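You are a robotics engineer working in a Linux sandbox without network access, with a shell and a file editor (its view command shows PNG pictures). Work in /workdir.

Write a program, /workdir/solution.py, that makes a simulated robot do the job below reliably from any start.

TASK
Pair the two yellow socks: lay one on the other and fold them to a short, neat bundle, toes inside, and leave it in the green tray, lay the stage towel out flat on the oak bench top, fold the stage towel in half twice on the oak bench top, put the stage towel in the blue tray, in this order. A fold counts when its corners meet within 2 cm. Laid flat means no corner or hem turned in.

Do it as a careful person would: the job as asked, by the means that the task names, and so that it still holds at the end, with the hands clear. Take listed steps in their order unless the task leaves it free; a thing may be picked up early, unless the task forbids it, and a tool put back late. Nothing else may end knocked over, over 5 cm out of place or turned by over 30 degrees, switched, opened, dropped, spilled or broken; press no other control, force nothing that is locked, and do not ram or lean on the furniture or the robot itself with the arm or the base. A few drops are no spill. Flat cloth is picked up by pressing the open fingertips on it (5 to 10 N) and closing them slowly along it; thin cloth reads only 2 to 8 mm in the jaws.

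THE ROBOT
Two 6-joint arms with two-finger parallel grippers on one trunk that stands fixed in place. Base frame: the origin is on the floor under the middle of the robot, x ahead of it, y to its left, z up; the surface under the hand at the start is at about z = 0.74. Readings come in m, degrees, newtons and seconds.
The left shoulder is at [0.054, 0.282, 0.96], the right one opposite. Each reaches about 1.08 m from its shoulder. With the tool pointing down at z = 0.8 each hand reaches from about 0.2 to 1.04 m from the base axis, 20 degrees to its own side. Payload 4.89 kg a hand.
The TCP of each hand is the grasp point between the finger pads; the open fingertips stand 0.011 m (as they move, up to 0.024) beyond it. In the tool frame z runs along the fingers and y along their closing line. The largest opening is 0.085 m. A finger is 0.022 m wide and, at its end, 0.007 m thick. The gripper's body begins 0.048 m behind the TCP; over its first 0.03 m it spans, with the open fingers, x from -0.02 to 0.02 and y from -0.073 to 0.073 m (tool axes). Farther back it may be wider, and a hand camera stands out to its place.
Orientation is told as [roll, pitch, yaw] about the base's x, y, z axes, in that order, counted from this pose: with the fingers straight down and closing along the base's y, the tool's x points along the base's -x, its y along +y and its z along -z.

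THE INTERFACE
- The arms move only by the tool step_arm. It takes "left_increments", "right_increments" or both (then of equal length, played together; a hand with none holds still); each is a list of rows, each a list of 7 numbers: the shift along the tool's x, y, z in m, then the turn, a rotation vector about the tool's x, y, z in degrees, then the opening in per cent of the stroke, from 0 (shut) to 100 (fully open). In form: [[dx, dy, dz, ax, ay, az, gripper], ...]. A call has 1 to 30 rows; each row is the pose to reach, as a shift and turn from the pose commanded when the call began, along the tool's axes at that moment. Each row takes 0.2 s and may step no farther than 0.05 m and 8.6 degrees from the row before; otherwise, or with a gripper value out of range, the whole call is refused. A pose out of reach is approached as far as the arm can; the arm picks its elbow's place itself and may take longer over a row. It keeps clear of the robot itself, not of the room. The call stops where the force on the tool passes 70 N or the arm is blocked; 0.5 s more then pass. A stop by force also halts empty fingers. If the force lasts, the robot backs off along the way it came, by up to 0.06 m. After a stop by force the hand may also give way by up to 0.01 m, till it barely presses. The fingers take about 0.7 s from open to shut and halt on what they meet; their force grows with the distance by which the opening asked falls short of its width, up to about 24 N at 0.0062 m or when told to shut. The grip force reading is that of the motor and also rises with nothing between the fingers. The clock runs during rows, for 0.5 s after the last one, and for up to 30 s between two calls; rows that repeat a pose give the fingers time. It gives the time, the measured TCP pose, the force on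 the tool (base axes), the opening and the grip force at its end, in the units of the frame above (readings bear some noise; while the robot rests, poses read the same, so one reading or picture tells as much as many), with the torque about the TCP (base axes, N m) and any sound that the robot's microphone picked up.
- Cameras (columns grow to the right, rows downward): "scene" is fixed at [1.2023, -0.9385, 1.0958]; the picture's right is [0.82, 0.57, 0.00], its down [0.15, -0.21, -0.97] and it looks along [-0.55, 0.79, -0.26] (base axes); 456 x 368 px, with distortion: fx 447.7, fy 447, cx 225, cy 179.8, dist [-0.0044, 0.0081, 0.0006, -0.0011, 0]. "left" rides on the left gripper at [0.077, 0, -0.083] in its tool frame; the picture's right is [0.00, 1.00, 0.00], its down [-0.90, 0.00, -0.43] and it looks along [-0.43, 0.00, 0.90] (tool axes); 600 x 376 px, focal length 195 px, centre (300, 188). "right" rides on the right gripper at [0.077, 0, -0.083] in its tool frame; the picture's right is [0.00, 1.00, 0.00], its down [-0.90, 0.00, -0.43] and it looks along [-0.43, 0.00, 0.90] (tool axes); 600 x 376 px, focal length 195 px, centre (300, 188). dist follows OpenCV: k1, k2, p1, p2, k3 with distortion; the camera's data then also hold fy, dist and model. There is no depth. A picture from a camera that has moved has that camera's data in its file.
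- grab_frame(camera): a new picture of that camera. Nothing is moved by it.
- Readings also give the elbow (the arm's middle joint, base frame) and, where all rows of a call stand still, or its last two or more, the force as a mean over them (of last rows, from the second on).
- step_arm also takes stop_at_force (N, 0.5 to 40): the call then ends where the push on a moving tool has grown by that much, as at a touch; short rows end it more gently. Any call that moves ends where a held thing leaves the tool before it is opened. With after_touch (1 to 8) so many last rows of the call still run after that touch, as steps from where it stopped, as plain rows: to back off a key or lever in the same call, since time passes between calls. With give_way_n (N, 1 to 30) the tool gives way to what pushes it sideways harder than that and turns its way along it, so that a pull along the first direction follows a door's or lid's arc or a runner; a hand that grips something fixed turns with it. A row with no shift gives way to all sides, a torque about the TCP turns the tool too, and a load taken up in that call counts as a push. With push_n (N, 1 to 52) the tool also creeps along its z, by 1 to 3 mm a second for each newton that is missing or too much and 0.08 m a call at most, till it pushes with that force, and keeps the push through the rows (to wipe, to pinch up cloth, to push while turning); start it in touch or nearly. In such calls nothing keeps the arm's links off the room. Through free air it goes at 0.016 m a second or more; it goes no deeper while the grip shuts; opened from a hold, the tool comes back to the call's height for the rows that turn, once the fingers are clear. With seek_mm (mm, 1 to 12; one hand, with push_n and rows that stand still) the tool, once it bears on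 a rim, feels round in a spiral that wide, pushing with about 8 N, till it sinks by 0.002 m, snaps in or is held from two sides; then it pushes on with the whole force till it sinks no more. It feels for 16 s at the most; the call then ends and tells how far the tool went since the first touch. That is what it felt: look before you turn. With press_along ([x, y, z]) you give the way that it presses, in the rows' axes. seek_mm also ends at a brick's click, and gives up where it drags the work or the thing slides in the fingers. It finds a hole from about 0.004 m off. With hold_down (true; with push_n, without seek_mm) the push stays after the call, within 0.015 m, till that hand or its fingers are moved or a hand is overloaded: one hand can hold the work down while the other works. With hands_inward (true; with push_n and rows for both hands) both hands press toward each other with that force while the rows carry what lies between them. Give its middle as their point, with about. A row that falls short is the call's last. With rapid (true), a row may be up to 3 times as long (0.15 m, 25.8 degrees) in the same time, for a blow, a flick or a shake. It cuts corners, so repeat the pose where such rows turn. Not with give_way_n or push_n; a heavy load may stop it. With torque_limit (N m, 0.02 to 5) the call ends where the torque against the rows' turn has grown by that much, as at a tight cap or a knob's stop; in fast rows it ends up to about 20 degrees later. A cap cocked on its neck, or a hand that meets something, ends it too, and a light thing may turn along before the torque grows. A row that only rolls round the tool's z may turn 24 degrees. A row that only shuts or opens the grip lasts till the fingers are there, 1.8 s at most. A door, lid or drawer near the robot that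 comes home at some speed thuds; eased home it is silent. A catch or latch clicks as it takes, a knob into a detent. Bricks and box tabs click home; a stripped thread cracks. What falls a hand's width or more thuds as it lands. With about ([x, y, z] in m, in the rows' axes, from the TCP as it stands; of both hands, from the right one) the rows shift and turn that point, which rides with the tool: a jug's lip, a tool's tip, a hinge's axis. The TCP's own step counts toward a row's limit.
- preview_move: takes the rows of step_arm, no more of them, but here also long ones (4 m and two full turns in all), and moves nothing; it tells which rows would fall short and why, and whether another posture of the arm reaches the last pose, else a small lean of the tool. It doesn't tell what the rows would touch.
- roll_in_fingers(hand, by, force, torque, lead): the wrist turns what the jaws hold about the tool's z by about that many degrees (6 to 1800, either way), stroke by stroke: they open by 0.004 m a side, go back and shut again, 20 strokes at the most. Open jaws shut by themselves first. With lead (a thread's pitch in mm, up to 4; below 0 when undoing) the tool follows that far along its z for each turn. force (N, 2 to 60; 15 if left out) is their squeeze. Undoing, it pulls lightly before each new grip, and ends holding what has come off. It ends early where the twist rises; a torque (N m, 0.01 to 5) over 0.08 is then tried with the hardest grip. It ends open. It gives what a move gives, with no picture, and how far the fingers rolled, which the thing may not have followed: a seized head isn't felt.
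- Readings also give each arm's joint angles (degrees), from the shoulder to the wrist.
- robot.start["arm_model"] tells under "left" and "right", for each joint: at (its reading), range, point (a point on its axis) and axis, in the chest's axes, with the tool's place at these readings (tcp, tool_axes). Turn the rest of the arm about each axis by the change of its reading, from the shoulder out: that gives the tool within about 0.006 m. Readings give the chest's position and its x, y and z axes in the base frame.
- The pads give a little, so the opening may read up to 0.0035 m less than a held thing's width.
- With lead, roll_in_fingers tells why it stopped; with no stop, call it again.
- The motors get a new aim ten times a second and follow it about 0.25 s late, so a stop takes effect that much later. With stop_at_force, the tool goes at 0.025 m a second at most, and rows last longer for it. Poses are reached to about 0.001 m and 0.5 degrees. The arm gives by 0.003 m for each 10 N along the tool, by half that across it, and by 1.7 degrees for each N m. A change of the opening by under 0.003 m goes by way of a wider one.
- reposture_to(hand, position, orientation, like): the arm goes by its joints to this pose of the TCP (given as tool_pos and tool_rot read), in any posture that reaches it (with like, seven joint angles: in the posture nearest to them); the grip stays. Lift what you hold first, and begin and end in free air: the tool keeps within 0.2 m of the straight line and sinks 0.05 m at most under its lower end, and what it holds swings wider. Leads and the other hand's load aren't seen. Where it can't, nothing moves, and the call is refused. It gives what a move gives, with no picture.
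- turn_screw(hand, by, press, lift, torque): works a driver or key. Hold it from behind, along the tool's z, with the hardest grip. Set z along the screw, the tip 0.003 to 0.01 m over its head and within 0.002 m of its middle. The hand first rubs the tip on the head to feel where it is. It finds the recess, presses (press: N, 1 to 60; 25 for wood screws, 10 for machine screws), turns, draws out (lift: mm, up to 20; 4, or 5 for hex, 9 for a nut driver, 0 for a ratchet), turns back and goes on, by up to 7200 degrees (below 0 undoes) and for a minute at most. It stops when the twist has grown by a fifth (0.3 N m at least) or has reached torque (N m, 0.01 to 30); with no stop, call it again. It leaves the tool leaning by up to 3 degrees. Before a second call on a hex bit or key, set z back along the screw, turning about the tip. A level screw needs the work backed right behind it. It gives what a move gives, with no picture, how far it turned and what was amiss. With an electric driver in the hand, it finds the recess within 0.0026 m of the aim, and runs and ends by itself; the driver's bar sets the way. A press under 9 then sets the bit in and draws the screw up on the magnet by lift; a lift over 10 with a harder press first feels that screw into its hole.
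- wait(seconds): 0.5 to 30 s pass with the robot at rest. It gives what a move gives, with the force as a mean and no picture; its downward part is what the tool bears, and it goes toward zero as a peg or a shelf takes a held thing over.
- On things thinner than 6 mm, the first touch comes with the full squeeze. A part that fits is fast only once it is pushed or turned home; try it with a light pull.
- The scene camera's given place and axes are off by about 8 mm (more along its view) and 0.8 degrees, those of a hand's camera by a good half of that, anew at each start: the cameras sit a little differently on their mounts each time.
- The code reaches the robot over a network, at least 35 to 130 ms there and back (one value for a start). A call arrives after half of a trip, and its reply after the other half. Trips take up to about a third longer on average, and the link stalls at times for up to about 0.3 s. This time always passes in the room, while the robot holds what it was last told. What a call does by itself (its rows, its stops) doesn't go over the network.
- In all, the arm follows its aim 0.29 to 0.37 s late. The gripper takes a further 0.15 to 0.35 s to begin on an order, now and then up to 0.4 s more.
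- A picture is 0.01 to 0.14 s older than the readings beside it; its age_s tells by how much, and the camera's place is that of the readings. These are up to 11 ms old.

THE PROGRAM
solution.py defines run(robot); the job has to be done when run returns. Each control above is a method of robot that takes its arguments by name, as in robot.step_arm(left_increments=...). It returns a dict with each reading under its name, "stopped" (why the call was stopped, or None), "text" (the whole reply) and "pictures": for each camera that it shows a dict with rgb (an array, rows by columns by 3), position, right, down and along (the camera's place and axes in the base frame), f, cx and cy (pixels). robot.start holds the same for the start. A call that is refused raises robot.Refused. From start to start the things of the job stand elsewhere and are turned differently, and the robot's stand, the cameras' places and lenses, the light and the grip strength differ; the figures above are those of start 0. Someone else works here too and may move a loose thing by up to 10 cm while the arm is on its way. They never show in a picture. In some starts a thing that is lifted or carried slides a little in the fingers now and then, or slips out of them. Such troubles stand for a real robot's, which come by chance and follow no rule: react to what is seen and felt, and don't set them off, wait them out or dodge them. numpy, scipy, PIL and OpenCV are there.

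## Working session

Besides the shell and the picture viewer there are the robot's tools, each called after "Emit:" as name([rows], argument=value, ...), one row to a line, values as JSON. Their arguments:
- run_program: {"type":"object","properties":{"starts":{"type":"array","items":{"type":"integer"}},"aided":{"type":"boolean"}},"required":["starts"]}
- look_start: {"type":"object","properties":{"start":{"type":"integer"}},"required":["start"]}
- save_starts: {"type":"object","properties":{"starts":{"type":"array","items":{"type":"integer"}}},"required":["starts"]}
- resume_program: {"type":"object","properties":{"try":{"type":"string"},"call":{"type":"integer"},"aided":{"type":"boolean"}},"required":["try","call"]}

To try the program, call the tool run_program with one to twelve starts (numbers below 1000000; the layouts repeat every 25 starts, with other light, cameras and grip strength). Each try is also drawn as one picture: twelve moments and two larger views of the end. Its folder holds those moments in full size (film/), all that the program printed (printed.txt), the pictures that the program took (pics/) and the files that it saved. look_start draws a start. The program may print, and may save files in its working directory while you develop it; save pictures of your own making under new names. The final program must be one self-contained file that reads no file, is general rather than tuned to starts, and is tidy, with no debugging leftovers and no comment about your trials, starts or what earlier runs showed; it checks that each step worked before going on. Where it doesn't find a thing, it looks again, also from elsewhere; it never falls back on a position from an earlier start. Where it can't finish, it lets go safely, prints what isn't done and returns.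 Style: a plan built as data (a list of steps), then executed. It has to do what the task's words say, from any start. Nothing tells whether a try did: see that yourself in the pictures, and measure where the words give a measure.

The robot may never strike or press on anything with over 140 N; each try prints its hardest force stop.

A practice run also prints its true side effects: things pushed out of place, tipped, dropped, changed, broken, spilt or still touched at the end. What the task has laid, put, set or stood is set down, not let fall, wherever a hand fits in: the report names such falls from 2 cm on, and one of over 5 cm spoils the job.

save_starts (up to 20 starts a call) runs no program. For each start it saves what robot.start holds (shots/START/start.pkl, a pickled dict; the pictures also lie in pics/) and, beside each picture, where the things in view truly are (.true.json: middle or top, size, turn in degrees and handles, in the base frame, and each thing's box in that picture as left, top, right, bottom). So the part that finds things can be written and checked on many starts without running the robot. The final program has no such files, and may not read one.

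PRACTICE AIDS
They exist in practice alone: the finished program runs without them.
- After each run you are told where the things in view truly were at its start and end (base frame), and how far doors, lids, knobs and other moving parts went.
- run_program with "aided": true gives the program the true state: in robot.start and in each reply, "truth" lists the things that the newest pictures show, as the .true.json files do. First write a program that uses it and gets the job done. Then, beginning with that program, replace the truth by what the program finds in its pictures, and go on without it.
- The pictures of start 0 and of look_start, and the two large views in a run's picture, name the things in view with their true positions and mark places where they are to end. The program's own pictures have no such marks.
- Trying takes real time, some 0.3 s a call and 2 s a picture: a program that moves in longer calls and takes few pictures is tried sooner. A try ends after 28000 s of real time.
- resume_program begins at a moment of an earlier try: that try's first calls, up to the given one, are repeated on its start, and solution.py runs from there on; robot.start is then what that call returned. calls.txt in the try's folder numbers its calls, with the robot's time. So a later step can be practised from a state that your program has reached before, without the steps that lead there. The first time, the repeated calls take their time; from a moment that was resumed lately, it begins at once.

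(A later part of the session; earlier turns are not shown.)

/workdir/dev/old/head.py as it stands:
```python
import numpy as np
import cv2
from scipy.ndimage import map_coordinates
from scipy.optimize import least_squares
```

Emit:
run_program(starts=[13,25,2,12,29,48,19,8], aided=true)

```text
start 13: the program ran to its end; ended at 208 s after 99 calls; force stops 0; side effects: gig sock on the floor; gig sock on the floor; picture: runs/023_start13/film.png
truly, at the start (base frame, m): green tray inside top [0.93, -0.31, 0.744], turned -83.0 degrees; yellow sock middle [0.89, 0.051, 0.742]; yellow sock middle [0.73, 0.018, 0.743]; stage towel middle [0.809, 0.452, 0.768]; oak bench top top [0.949, -0.1, 0.74], turned -90.0 degrees; blue tray inside top [0.7, -0.359, 0.744], turned -90.0 degrees; grey basket middle [0.855, 0.46, 0.775], turned -90.0 degrees; blue tray middle [0.7, -0.359, 0.757], turned -90.0 degrees
truly, at the end (base frame, m): green tray inside top [0.93, -0.31, 0.744], turned -83.0 degrees; yellow sock middle [0.364, 0.07, 0.028]; yellow sock middle [0.375, 0.077, 0.012]; stage towel middle [0.705, -0.356, 0.757]; oak bench top top [0.949, -0.1, 0.74], turned -90.0 degrees; blue tray inside top [0.7, -0.359, 0.744], turned -90.0 degrees; blue tray middle [0.7, -0.359, 0.757], turned -90.0 degrees; grey basket middle [0.83, 0.434, 0.775], turned -90.0 degrees

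start 25: the program ran to its end; ended at 184 s after 97 calls; force stops 0; side effects: gig sock on the floor; gig sock on the floor; picture: runs/023_start25/film.png
truly, at the start (base frame, m): green tray inside top [0.943, -0.358, 0.744], turned -87.0 degrees; yellow sock middle [0.729, 0.008, 0.742]; yellow sock middle [0.891, 0.009, 0.743]; stage towel middle [0.809, 0.403, 0.768]; oak bench top top [0.949, -0.15, 0.74], turned -90.0 degrees; blue tray inside top [0.711, -0.434, 0.744], turned -89.0 degrees
truly, at the end (base frame, m): green tray inside top [0.943, -0.358, 0.744], turned -87.0 degrees; yellow sock middle [0.364, 0.001, 0.009]; yellow sock middle [0.343, -0.038, 0.018]; stage towel middle [0.702, -0.423, 0.757]; oak bench top top [0.949, -0.15, 0.74], turned -90.0 degrees; blue tray inside top [0.711, -0.434, 0.744], turned -89.0 degrees; blue tray middle [0.711, -0.434, 0.757], turned -89.0 degrees; grey basket middle [0.829, 0.406, 0.775], turned -95.0 degrees

start 2: the program ran to its end; ended at 199 s after 97 calls; force stops 0; side effects: gig sock on the floor; gig sock on the floor; picture: runs/023_start2/film.png
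truly, at the start (base frame, m): green tray inside top [0.927, -0.47, 0.744], turned -90.0 degrees; yellow sock middle [0.729, -0.099, 0.742]; yellow sock middle [0.89, -0.144, 0.743]; stage towel middle [0.809, 0.303, 0.767]; oak bench top top [0.949, -0.25, 0.74], turned -90.0 degrees; blue tray inside top [0.696, -0.503, 0.744], turned -87.0 degrees; grey basket middle [0.836, 0.304, 0.775], turned -84.0 degrees; blue tray middle [0.696, -0.503, 0.757], turned -87.0 degrees
truly, at the end (base frame, m): yellow sock middle [0.354, -0.048, 0.007]; yellow sock middle [0.412, -0.116, 0.014]; stage towel middle [0.691, -0.489, 0.759]; oak bench top top [0.949, -0.25, 0.74], turned -90.0 degrees; blue tray inside top [0.696, -0.503, 0.744], turned -87.0 degrees; blue tray middle [0.696, -0.503, 0.757], turned -87.0 degrees; grey basket middle [0.84, 0.304, 0.775], turned -84.0 degrees

start 12: the program ran to its end; ended at 149 s after 70 calls; force stops 0; side effects: gig sock on the floor; gig sock on the floor; picture: runs/023_start12/film.png
truly, at the start (base frame, m): green tray inside top [0.935, -0.39, 0.744], turned -93.0 degrees; yellow sock middle [0.729, -0.053, 0.742]; yellow sock middle [0.891, -0.062, 0.743]; stage towel middle [0.809, 0.352, 0.768]; oak bench top top [0.949, -0.2, 0.74], turned -90.0 degrees; blue tray inside top [0.693, -0.428, 0.744], turned -90.0 degrees; blue tray middle [0.693, -0.428, 0.757], turned -90.0 degrees
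truly, at the end (base frame, m): green tray inside top [0.935, -0.39, 0.744], turned -93.0 degrees; yellow sock middle [0.328, -0.045, 0.005]; yellow sock middle [0.366, -0.126, 0.018]; stage towel middle [0.711, -0.099, 0.739]; oak bench top top [0.949, -0.2, 0.74], turned -90.0 degrees; blue tray inside top [0.693, -0.428, 0.744], turned -90.0 degrees; blue tray middle [0.693, -0.428, 0.757], turned -90.0 degrees; grey basket middle [0.841, 0.321, 0.775], turned -89.0 degrees
fold the towel in half: stopped in row 5 (left hand): the held thing left the tool; the commanded pose is now the measured one
fold the towel in half: the pinch missed
fold the towel in half: the pinch missed
Not done: fold the towel in half; fold the towel in half again; put the towel in the blue tray

start 29: the program ran to its end; ended at 189 s after 97 calls; force stops 0; side effects: gig sock on the floor; gig sock on the floor; picture: runs/023_start29/film.png
truly, at the start (base frame, m): green tray inside top [0.924, -0.422, 0.744], turned -91.0 degrees; yellow sock middle [0.729, -0.055, 0.742]; yellow sock middle [0.891, -0.069, 0.743]; stage towel middle [0.808, 0.353, 0.767]; oak bench top top [0.949, -0.2, 0.74], turned -90.0 degrees; blue tray inside top [0.701, -0.424, 0.744], turned -88.0 degrees; grey basket middle [0.848, 0.371, 0.775], turned -91.0 degrees; blue tray middle [0.701, -0.424, 0.757], turned -88.0 degrees
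truly, at the end (base frame, m): green tray inside top [0.924, -0.422, 0.744], turned -91.0 degrees; yellow sock middle [0.393, -0.116, 0.011]; yellow sock middle [0.37, -0.133, 0.022]; stage towel middle [0.699, -0.429, 0.757]; oak bench top top [0.949, -0.2, 0.74], turned -90.0 degrees; blue tray inside top [0.701, -0.424, 0.744], turned -88.0 degrees; blue tray middle [0.701, -0.424, 0.757], turned -88.0 degrees; grey basket middle [0.852, 0.371, 0.775], turned -91.0 degrees

start 48: the program ran to its end; ended at 207 s after 97 calls; force stops 0; side effects: gig sock on the floor; gig sock on the floor; picture: runs/023_start48/film.png
truly, at the start (base frame, m): green tray inside top [0.944, -0.47, 0.744], turned -84.0 degrees; yellow sock middle [0.891, -0.095, 0.742]; yellow sock middle [0.68, -0.134, 0.743]; stage towel middle [0.808, 0.302, 0.768]; oak bench top top [0.95, -0.25, 0.74], turned -90.0 degrees; blue tray inside top [0.698, -0.552, 0.744], turned -89.0 degrees; blue tray middle [0.698, -0.552, 0.757], turned -89.0 degrees
truly, at the end (base frame, m): green tray inside top [0.944, -0.47, 0.744], turned -84.0 degrees; yellow sock middle [0.401, -0.15, 0.011]; yellow sock middle [0.382, -0.209, 0.008]; stage towel middle [0.698, -0.538, 0.757]; oak bench top top [0.95, -0.25, 0.74], turned -90.0 degrees; blue tray inside top [0.698, -0.552, 0.744], turned -89.0 degrees; blue tray middle [0.698, -0.552, 0.757], turned -89.0 degrees; grey basket middle [0.832, 0.326, 0.775], turned -89.0 degrees

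start 19: the program ran to its end; ended at 114 s after 46 calls; force stops 0; side effects: gig sock on the floor; picture: runs/023_start19/film.png
truly, at the start (base frame, m): green tray inside top [0.943, -0.372, 0.744], turned -94.0 degrees; yellow sock middle [0.939, 0.017, 0.742]; yellow sock middle [0.68, -0.041, 0.743]; stage towel middle [0.809, 0.403, 0.768]; oak bench top top [0.949, -0.15, 0.74], turned -90.0 degrees; blue tray inside top [0.691, -0.416, 0.744], turned -90.0 degrees; grey basket middle [0.852, 0.404, 0.775], turned -90.0 degrees
truly, at the end (base frame, m): green tray inside top [0.943, -0.372, 0.744], turned -94.0 degrees; yellow sock middle [0.981, -0.002, 0.742]; yellow sock middle [0.392, -0.122, 0.009]; stage towel middle [0.791, -0.033, 0.745]; oak bench top top [0.949, -0.15, 0.74], turned -90.0 degrees; blue tray inside top [0.691, -0.416, 0.744], turned -90.0 degrees; blue tray middle [0.691, -0.416, 0.757], turned -90.0 degrees; grey basket middle [0.849, 0.395, 0.775], turned -90.0 degrees
Not done: lay the towel out flat; fold the towel in half; fold the towel in half again; put the towel in the blue tray

start 8: the program ran to its end; ended at 138 s after 57 calls; force stops 0; side effects: gig sock on the floor; picture: runs/023_start8/film.png
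truly, at the start (base frame, m): green tray inside top [0.934, -0.298, 0.744], turned -93.0 degrees; yellow sock middle [0.73, 0.052, 0.742]; yellow sock middle [0.94, 0.028, 0.743]; stage towel middle [0.808, 0.453, 0.767]; oak bench top top [0.949, -0.1, 0.74], turned -90.0 degrees; blue tray inside top [0.692, -0.326, 0.744], turned -90.0 degrees; blue tray middle [0.692, -0.326, 0.757], turned -90.0 degrees
truly, at the end (base frame, m): green tray inside top [0.934, -0.298, 0.744], turned -93.0 degrees; yellow sock middle [0.378, 0.114, 0.01]; yellow sock middle [0.942, 0.032, 0.743]; stage towel middle [0.829, 0.488, 0.76]; oak bench top top [0.949, -0.1, 0.74], turned -90.0 degrees; blue tray inside top [0.692, -0.326, 0.744], turned -90.0 degrees; blue tray middle [0.692, -0.326, 0.757], turned -90.0 degrees; grey basket middle [0.796, 0.436, 0.775], turned -87.0 degrees
lay the towel out flat: out of reach
lay the towel out flat: no two corners of the towel lie open
lay the towel out flat: no two corners of the towel lie open
Not done: lay the towel out flat; fold the towel in half; fold the towel in half again; put the towel in the blue tray
```

```bash
cd /workdir; ls; ls runs | tail -20; wc -l dev/*.py
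```

```text
__pycache__
dev
pics
runs
shots
solution.py
start0
view
021_start12
021_start13
021_start19
021_start2
021_start25
021_start29
021_start48
021_start8
022_start12
022_start13
022_start2
022_start25
023_start12
023_start13
023_start19
023_start2
023_start25
023_start29
023_start48
023_start8
    12 dev/a.py
    12 dev/b.py
    36 dev/c1.py
    39 dev/cal.py
    18 dev/common.py
    11 dev/crop.py
    13 dev/cv.py
    48 dev/devkit.py
    20 dev/e1.py
    26 dev/e10.py
    32 dev/e11.py
    30 dev/e2.py
    32 dev/e3.py
    32 dev/e4.py
    34 dev/e5.py
    73 dev/e6.py
   108 dev/e7.py
   117 dev/e8.py
   134 dev/e9.py
    22 dev/ex.py
    11 dev/head.py
   577 dev/job.py
    23 dev/lay.py
    30 dev/ld.py
   186 dev/lib0.py
    12 dev/mont.py
   212 dev/motion.py
    18 dev/o.py
    12 dev/pk.py
   231 dev/prim.py
    72 dev/socksee.py
    13 dev/sv.py
    28 dev/t1.py
     9 dev/t2.py
    13 dev/t3.py
    90 dev/towelsee.py
    14 dev/tv.py
   173 dev/vision.py
    16 dev/x1.py
    42 dev/x2.py
  2631 total
```

```bash
cd /workdir/dev; cat head.py motion.py prim.py
```

```text
"""Pairs two socks into a bundle, lays a towel out flat, folds it twice, and puts both in their trays."""

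from collections import namedtuple
from copy import copy
from itertools import product

import cv2
import numpy as np
from scipy.ndimage import map_coordinates
from scipy.optimize import least_squares
from scipy.spatial.transform import Rotation

HANDS = ("left", "right")
ARM_BASE = {"left": np.array([0.06, 0.42]), "right": np.array([0.06, -0.42])}
FULL_GAP = 0.085
BENCH = 0.74
BENCH_X = (0.5, 1.3)
LEFTWARD = {"left": 1, "right": -1}


class Setback(Exception):
    """A move or a grasp did not go as planned."""


# ---------------------------------------------------------------- geometry

def unit(v):
    return np.asarray(v, float) / max(np.linalg.norm(v), 1e-9)


def way(degrees):
    return np.array([np.cos(np.radians(degrees)), np.sin(np.radians(degrees))])


def heading(v):
    return float(np.degrees(np.arctan2(v[1], v[0])))


def wrap(degrees, period=360.0):
    return (degrees + period / 2) % period - period / 2


def left_of(v):
    return np.array([-v[1], v[0]])


def dist(a, b):
    return float(np.linalg.norm(np.asarray(a) - np.asarray(b)))


class Pose:
    """A hand's pose, told by its fingertips.

    xy is the middle between the tips and z their lowest point. side is the heading of the camera's side of the
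    hand, lean a level vector that points where the tips lean (its length in degrees), and gap the opening.
    """

    def __init__(self, xy, z, side=180.0, lean=(0.0, 0.0), gap=0.0):
        self.xy, self.z, self.side = np.array(xy, float), float(z), float(side)
        self.lean, self.gap = np.array(lean, float), float(gap)

    def but(self, **changes):
        return Pose(**{**vars(self), **changes})

    def toward(self, other, t):
        return Pose(**{k: v + (vars(other)[k] - v) * t for k, v in vars(self).items()})

    def axes(self):
        upright = np.column_stack([[*way(self.side), 0], [*way(self.side - 90), 0], [0, 0, -1]])
        return Rotation.from_rotvec([self.lean[1], -self.lean[0], 0], degrees=True).as_matrix() @ upright

    def tcp(self):
        axes = self.axes()
        length = np.sqrt(0.0572 ** 2 - (self.gap / 2 - 0.005) ** 2) * 0.93 - 0.0292
        corner = 0.011 * abs(axes[2, 0]) + (self.gap / 2 + 0.006) * abs(axes[2, 1])
        return np.array([*self.xy, self.z + corner]) - axes[:, 2] * length

    @staticmethod
    def of(hand, tcp, axes, gap):
        lean = unit(axes[:2, 2]) * np.degrees(np.arccos(np.clip(-axes[2, 2], -1, 1)))
        upright = Rotation.from_rotvec([-lean[1], lean[0], 0], degrees=True).as_matrix() @ axes
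        pose = Pose((0, 0), 0, wrist_side(hand, tcp[:2], heading(upright[:, 0])), lean, gap)
        shift = tcp - pose.tcp()
        return pose.but(xy=shift[:2], z=shift[2])


def arm_heading(hand, xy):
    """Heading of the upright plane in which the arm lies when its wrist is over xy."""
    span = np.asarray(xy) - ARM_BASE[hand]
    return heading(span) + (1 if hand == "left" else -1) * np.degrees(np.arcsin(0.134 / np.linalg.norm(span)))


def wrist_side(hand, xy, side):
    """The same heading, counted within the wrist's range of turn."""
    plane = arm_heading(hand, xy)
    return plane + (side - plane) % 360


def overreach(hand, pose):
    """How far the wrist lies beyond the comfortable length of upper arm and forearm."""
    along = pose.axes()[:, 2]
    wrist = pose.tcp() - 0.242 * along
    plane = way(arm_heading(hand, wrist[:2]))
    link = unit(np.cross(along, [*left_of(plane), 0]))
    joint = wrist - 0.1 * link
    return np.hypot((joint[:2] - ARM_BASE[hand]) @ plane, joint[2] - 0.96) - 0.806


def in_reach(hand, pose, direction=None, most=48.0):
    """The pose, leaning just as much more as the arm needs to get there, up to most degrees in all."""
    if overreach(hand, pose) <= 0:
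        return pose
    direction = unit(pose.xy - ARM_BASE[hand]) if direction is None else direction
    already = pose.lean @ direction
    low, high = 0.0, max(0.0, np.sqrt(max(0.0, most ** 2 - pose.lean @ pose.lean + already ** 2)) - already)
    for _ in range(12):
        middle = (low + high) / 2
        if overreach(hand, pose.but(lean=pose.lean + direction * middle)) > 0:
            low = middle
        else:
            high = middle
    return pose.but(lean=pose.lean + direction * high)


# ---------------------------------------------------------------- arms

class Arms:
    """Moves the hands through poses in the base frame and keeps the latest readings."""

    def __init__(self, robot):
        self.robot, self.reading = robot, robot.start
        self.pose, self.doubt = {}, {}
        for hand in HANDS:
            self.pose[hand] = self.measured(hand, min(FULL_GAP, self.gap(hand)))
            self.doubt[hand] = 0

    def gap(self, hand):
        return self.reading[hand + "_finger_gap"]

    def holds(self, hand):
        return self.pose[hand].gap == 0 and self.gap(hand) > 0.0011

    def force(self, hand):
        return np.array(self.reading.get(hand + "_mean force", self.reading[hand + "_wrist_force"]))

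    def measured(self, hand, gap):
        turn = Rotation.from_euler("xyz", self.reading[hand + "_tool_rot"], degrees=True).as_matrix()
        return Pose.of(hand, np.array(self.reading[hand + "_tool_pos"]), turn @ np.diag([-1.0, 1, -1]), gap)

    def rows(self, legs, pace):
        """Cuts legs ({hand: pose}, with an optional pace or count of rows) into rows that step_arm accepts."""
        now = {hand: self.pose[hand] for hand in HANDS if any(hand in leg for leg in legs)}
        rows = []
        for leg in legs:
            goal = {hand: leg.get(hand, now[hand]) for hand in now}
            count = max([leg.get("rows", 1)] + [
                int(np.ceil(dist([*now[h].xy, now[h].z], [*goal[h].xy, goal[h].z]) / leg.get("pace", pace) - 1e-6))
                for h in now])
            for _ in range(6):
                cut = [{h: in_reach(h, now[h].toward(goal[h], i / count)) for h in now} for i in range(count + 1)]
                excess = max(max(dist(a[h].tcp(), b[h].tcp()) / 0.048,
                                 np.degrees(Rotation.from_matrix(a[h].axes().T @ b[h].axes()).magnitude()) / 8.3)
                             for a, b in zip(cut, cut[1:]) for h in now)
                if excess <= 1:
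                    break
                count = int(np.ceil(count * min(excess, 8 if count < 10 else 1.5)))
            else:
                raise Setback("no smooth way to the pose")
            rows += cut[1:]
            now = goal
        return rows

    def increments(self, rows):
        arguments = {}
        for hand in rows[0]:
            origin, axes = self.pose[hand].tcp(), self.pose[hand].axes()
            arguments[hand + "_increments"] = [
                [*map(float, axes.T @ (row[hand].tcp() - origin)),
                 *map(float, Rotation.from_matrix(axes.T @ row[hand].axes()).as_rotvec(degrees=True)),
                 float(np.clip(row[hand].gap / FULL_GAP * 100, 0, 100))] for row in rows]
        return arguments

    def move(self, *legs, pace=0.045, **options):
        """Goes through the legs; a pace is the fingertips' travel in one row."""
        rows = self.rows(legs, pace)
        while rows:
            count = min(30, self.under_half_turn(rows))
            part, rows = rows[:count], rows[count:]
            self.reading = self.robot.step_arm(**self.increments(part), **options)
            stopped = self.reading["stopped"] or ("out of reach" in self.reading["text"] and "out of reach")
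            note(self, part, options)  # dev
            for hand, pose in part[-1].items():
                self.track(hand, pose, stopped, "push_n" in options)
            if stopped and "stop_at_force" in options:
                return
            if stopped:
                raise Setback(stopped)

    def reaches(self, *legs):
        """Whether the arms get through these poses, clear of each other."""
        rows = [{hand: in_reach(hand, pose) for hand, pose in leg.items()} for leg in legs]
        return "short" not in self.robot.preview_move(**self.increments(rows))["text"]

    def under_half_turn(self, rows):
        for i, row in enumerate(rows):
            if any(abs(pose.side - self.pose[hand].side) > 165 for hand, pose in row.items()):
                return max(i, 1)
        return len(rows)

    def track(self, hand, asked, stopped, pushed):
        """Keeps the commanded pose, from which step_arm counts, also where the robot has changed it."""
        seen = self.measured(hand, asked.gap)
        seen.side = asked.side + wrap(seen.side - asked.side)
        if stopped:
            seen.side = wrist_side(hand, seen.xy, seen.side)
            self.pose[hand], self.doubt[hand] = seen, 3
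        elif pushed:
            self.pose[hand], self.doubt[hand] = asked.but(z=seen.z - 0.0003 * self.force(hand)[2]), 2
        elif self.doubt[hand] and np.linalg.norm(self.force(hand)) < 2.5:
            self.pose[hand] = asked.toward(seen, 0.6)
            self.doubt[hand] -= 1
        else:
            self.pose[hand] = asked


# ---------------------------------------------------------------- handling cloth

def hand_skin(pose):
    """Points on the outside of a gripper and its camera."""
    half, axes = pose.gap / 2, pose.axes()
    heights = np.arange(0, 0.125, 0.008)
    steps = [0, 0.035, 0.05, 0.065, 0.085, 0.12]
    wide = np.interp(heights, steps, [half + 0.008, half + 0.014, half + 0.028, max(half + 0.03, 0.055), 0.073, 0.073])
    deep = np.interp(heights, steps, [0.011, 0.011, 0.014, 0.02, 0.025, 0.04])
    points = [[a * d, b * w, 0.02 - h] for h, w, d in zip(heights, wide, deep)
              for a in (-1, 1) for b in np.linspace(-1, 1, 9)]
    points += [[x, y, -0.068 + 0.45 * max(x - 0.077, 0)] for x in np.arange(0.03, 0.101, 0.007) for y in (-0.022, 0, 0.022)]
    return pose.tcp() + np.array(points) @ axes.T


Bite = namedtuple("Bite", "inset opening roll")


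class Grip:
    """A way to take an edge: the inner finger pins the cloth while the outer one scoops the edge up against it.

    out points from the cloth across its edge, flip tells on which side the camera is, and lean is added to
    the bite's own roll.
    """

    def __init__(self, hand, edge, out, bite, flip, lean=(0.0, 0.0)):
        self.hand, self.edge, self.out, self.bite = hand, edge, out, bite
        start = Pose(edge + out * (bite.opening / 2 - bite.inset), BENCH, wrist_side(hand, edge, heading(out) + 90 * flip),
                     lean - out * bite.roll, bite.opening)
        along = left_of(out) * np.sign(left_of(out) @ (edge - ARM_BASE[hand]))
        self.open = in_reach(hand, start, along, 40)
        self.shut = self.open.but(xy=edge + out * (0.15 * bite.opening - bite.inset), gap=0.0)

    def room(self, boxes):
        return min(box.clearance(hand_skin(pose)) for box in boxes for pose in (self.open, self.shut))


def facing(pose, out):
    """The camera's heading, nearest to the present one, at which the jaws close along out."""
    return pose.side + wrap(heading(out) + 90 - pose.side, 180)


class Workplace:
    """The robot at the bench: what it knows of the boxes there, and its ways to look at and handle cloth."""

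    def __init__(self, robot):
        self.robot, self.arms = robot, Arms(robot)
        self.cameras = {hand: Camera() for hand in HANDS}
        self.boxes, self.middle = {}, 0.0
        self.focus, self.sight, self.pair = None, None, None
        self.wary, self.towel_out = True, False

    # looking

    def picture(self, hand):
        return {**self.robot.grab_frame(camera=hand)["pictures"][hand], "gap": self.arms.gap(hand)}

    def parked(self, hand):
        return Pose((0.55, self.middle + 0.42 * LEFTWARD[hand]), 1.05, 180)

    def rise(self):
        if min(pose.z for pose in self.arms.pose.values()) < 0.85:
            return [{hand: pose.but(z=max(pose.z, 0.86)) for hand, pose in self.arms.pose.items()}]
        return []

    def stand_back(self):
        self.arms.move(*self.rise(), {hand: self.parked(hand) for hand in HANDS})

    def go_over(self, hand, spot, height, side=180.0, gap=0.0):
        """Brings a hand's camera to that height over the spot, and the other hand out of the way."""
        other = HANDS[hand == "left"]
        pose = Pose(np.array(spot) - way(side) * (0.077 - 0.16 * height), BENCH + height - 0.1, side, gap=gap)
        for back in np.arange(0, 0.2, 0.01):
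            viewpoint = pose.but(xy=pose.xy - unit(pose.xy - ARM_BASE[hand]) * back)
            if np.radians(np.linalg.norm(in_reach(hand, viewpoint).lean)) * (height - 0.1) <= back:
                break
        self.arms.move(*self.rise(), {hand: viewpoint, other: self.parked(other)}, {"rows": 1})
        if any(self.arms.holds(h) for h in HANDS):
            raise Setback("cloth has clung to the fingers")

    def view(self, hand, spot, reach, z):
        window = ((max(spot[0] - reach, 0.53), min(spot[0] + reach, 1.085)), (spot[1] - reach, spot[1] + reach))
        return TopView(self.picture(hand), self.cameras[hand], window, z)

    def cloth_in(self, top, kind):
        """Where socks, the towel on the bench or the towel in its basket show in a view."""
        if kind == "socks":
            return top.coloured("sock")
        if kind == "heap":
            within = copy(top)
            within.seen = top.seen & (self.boxes["basket"].outside(top.grid) < -0.008)
            return towel_in(within, "grey")[0]
        top.hide(self.boxes["basket"])
        return towel_in(top, "oak")[0]

    def expect(self, spot, height, z=BENCH + 0.003, lengthwise=False):
        """Notes where the next look should begin."""
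        self.focus, self.sight = (np.array(spot, float), height, z, lengthwise), None

    def find(self, kind, least):
        """A view that shows the cloth whole, and the cloth in it; it looks from elsewhere as long as needed."""
        if self.sight and self.sight[0] is self.arms.reading:
            return self.sight[1:]
        spot, height, z, lengthwise = self.focus
        elsewhere = [(0.8, self.middle + y) for y in (0.0, -0.35, 0.3)] if kind != "heap" else [spot + (0, 0.1)]
        best = None
        for _ in range(4):
            hand = "left" if spot[1] > 0.0 or kind == "heap" else "right"
            self.go_over(hand, spot, height, 180 - 90 * LEFTWARD[hand] * lengthwise)
            top = self.view(hand, spot, 0.36, z)
            cloth = self.cloth_in(top, kind)
            parts = [part for part in parts_of(cloth) if top.area(part) > least]
            if not parts and (best or not elsewhere):
                break
            if not parts:
                spot, height = np.array(elsewhere.pop(0)), 0.52
                continue
            cloth = np.any(parts[:2 if kind == "socks" else 1], axis=0)
            log("find", kind, spot, height, "area", top.area(cloth), "cut", top.cut_off(cloth))  # dev
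            if best is None or top.area(cloth) > best[0].area(best[1]):
                best = top, cloth
            if top.cut_off(cloth) < 0.12 or height > 0.5:
                break
            spot, height = top.grid[cloth].mean(axis=0), height + 0.08
        if best is None:
            raise Setback(f"no {kind} in sight")
        self.focus, self.sight = (best[0].grid[best[1]].mean(axis=0), height, z, lengthwise), (self.arms.reading, *best)
        return best

    def confirm(self, grip, kind, top, cloth):
        """Makes sure, from right above, that the cloth still lies where it was seen."""
        if not self.wary:
            return
        close = self.view(grip.hand, grip.edge, 0.08, top.z)
        differs = self.cloth_in(close, kind) != (top.at(cloth, close.grid) > 0.5)
        both = close.seen & (top.at(top.seen, close.grid) > 0.99) & (np.linalg.norm(close.grid - grip.edge, axis=-1) < 0.065)
        log("confirm", (differs & both).sum() / max(both.sum(), 1), close.area(both))  # dev
        if (differs & both).sum() > 0.2 * both.sum():
            raise Setback("the cloth has been moved")

    # handling

    def fits(self, grip):
        return overreach(grip.hand, grip.open) < 0.002 and grip.room(self.boxes.values()) > 0.004

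    def best(self, grips, side):
        """Of the grips that fit, the one with the most room, the least lean and the camera nearest to that side."""
        def cost(grip):
            return (np.linalg.norm(grip.open.lean + grip.out * grip.bite.roll) + 0.3 * abs(grip.open.side - side)
                    - 2 * grip.bite.roll - 1500 * min(grip.room(self.boxes.values()), 0.014))

        return min(filter(self.fits, grips), key=cost, default=None)

    def hover(self, *grips, z=0.86):
        goal = {hand: self.parked(hand) for hand in HANDS} | {grip.hand: grip.open.but(z=z) for grip in grips}
        self.arms.move(*self.rise(), goal, {"rows": 1})

    def pinch(self, grips, floor, least, force=7.0):
        """Presses the open fingertips down, closes them slowly, and checks that each holds at least so much."""
        def each(pose, z):
            return {grip.hand: getattr(grip, pose).but(z=z) for grip in grips}

        arms, z = self.arms, floor + 0.003
        arms.move(each("open", floor + 0.03), {**each("open", z), "pace": 0.014})
        if max(arms.force(grip.hand)[2] for grip in grips) > 16:
            raise Setback("the fingers met something above the cloth")
        wiggle = {hand: pose.but(side=pose.side + 1) for hand, pose in each("shut", z).items()}
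        arms.move({**each("open", z), "rows": 3}, {**each("shut", z), "rows": 6}, wiggle, each("shut", z), push_n=force)
        arms.move({**each("shut", z + 0.012), "rows": 2})
        if min(arms.gap(grip.hand) for grip in grips) < least:
            raise Setback("the pinch missed")

    def eased(self, hands):
        """The poses in which these hands, which must still hold the cloth, no longer press on it."""
        arms = self.arms
        if not all(arms.holds(hand) for hand in hands):
            raise Setback("the cloth has slipped out")
        return {h: arms.pose[h].but(z=arms.pose[h].z + 0.00045 * max(arms.force(h)[2] - 1.5, 0)) for h in hands}

    def release(self, outs, opening, sweep, rise=0.002):
        """Opens the jaws a little and strokes the held edge down flat, outward, without pressing on it."""
        arms, start = self.arms, self.eased(outs)

        def each(along, up):
            return {h: pose.but(xy=pose.xy + outs[h] * along, z=pose.z + up, gap=opening) for h, pose in start.items()}

        arms.move({**each(opening / 2 - 0.002, 0), "rows": 3}, {"rows": 1}, {**each(sweep, rise), "rows": 3},
                  {**each(sweep + 0.005, 0.07), "rows": 3})

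    def unpinch(self, outs, opening):
        """Draws the outer finger away, so that the held edge drops flat while the inner finger stays where it is."""
        loose = {h: pose.but(gap=self.arms.gap(h) + 0.007) for h, pose in self.eased(outs).items()}
        wide = {h: pose.but(xy=pose.xy + outs[h] * (opening - pose.gap) / 2, gap=opening) for h, pose in loose.items()}
        self.arms.move(loose, {"rows": 2})
        self.arms.move({**wide, "rows": 5}, {"rows": 2}, {h: pose.but(z=pose.z + 0.07) for h, pose in wide.items()}, pace=0.025)

    def slide(self, hand, pose, shift):
        """Gathers a handful of rumpled cloth and slides it along."""
        arms, other = self.arms, HANDS[hand == "left"]
        arms.move(*self.rise(), {hand: pose.but(z=0.88), other: self.parked(other)}, {hand: pose.but(z=pose.z + 0.04)})
        arms.move({hand: pose.but(z=pose.z + 0.003)}, pace=0.005, stop_at_force=5.0)
        shut = arms.pose[hand].but(z=arms.pose[hand].z + 0.003, gap=0.0)
        arms.move({hand: shut, "rows": 6}, {"rows": 2})
        there = shut.but(xy=shut.xy + shift, z=shut.z + 0.008)
        arms.move({hand: shut.but(z=there.z)}, {hand: there}, {"rows": 1}, {hand: there.but(gap=0.06), "rows": 3}, {"rows": 3},
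                  {hand: there.but(z=0.88, gap=0.06), "pace": 0.04}, pace=0.015)

    def nudge(self, spot, shift, floor):
        """Slides flat cloth along under a shut fingertip."""
        hand = min(HANDS, key=lambda h: dist(spot, ARM_BASE[h]))
        other, pose = HANDS[hand == "left"], Pose(spot, floor + 0.003, wrist_side(hand, spot, 180))
        pose = max((pose.but(side=side) for side in (180, 135, 225, 90, 270)), key=lambda p: min(0.015, *(
            box.clearance(hand_skin(in_reach(hand, p.but(xy=p.xy + s)))) for box in self.boxes.values() for s in (0, shift))))
        self.arms.move(*self.rise(), {hand: pose.but(z=0.86), other: self.parked(other)}, {hand: pose.but(z=floor + 0.03)},
                       {hand: pose, "pace": 0.014})
        self.arms.move({hand: pose, "rows": 3}, {hand: pose.but(xy=spot + shift)}, {"rows": 1}, pace=0.01, push_n=4.0)

    def let_go(self):
        """Sets down whatever the hands hold, and lifts them clear."""
        arms = self.arms
        held = {hand: arms.pose[hand] for hand in HANDS if arms.holds(hand)}
        if any(pose.z > BENCH + 0.05 for pose in held.values()):
            shift = (0.85, self.middle) - np.mean([pose.xy for pose in held.values()], axis=0)
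            high = max(pose.z for pose in held.values()) + 0.03
            arms.move({h: p.but(xy=p.xy + shift - (0.25, 0), z=high) for h, p in held.items()}
                      | {h: self.parked(h) for h in HANDS if h not in held},
                      {h: p.but(xy=p.xy + shift, z=BENCH + 0.02) for h, p in held.items()})
        opened = {hand: pose.but(gap=max(pose.gap, 0.03)) for hand, pose in arms.pose.items()}
        arms.move({**opened, "rows": 4}, {hand: pose.but(z=max(pose.z, 0.86)) for hand, pose in opened.items()})
```

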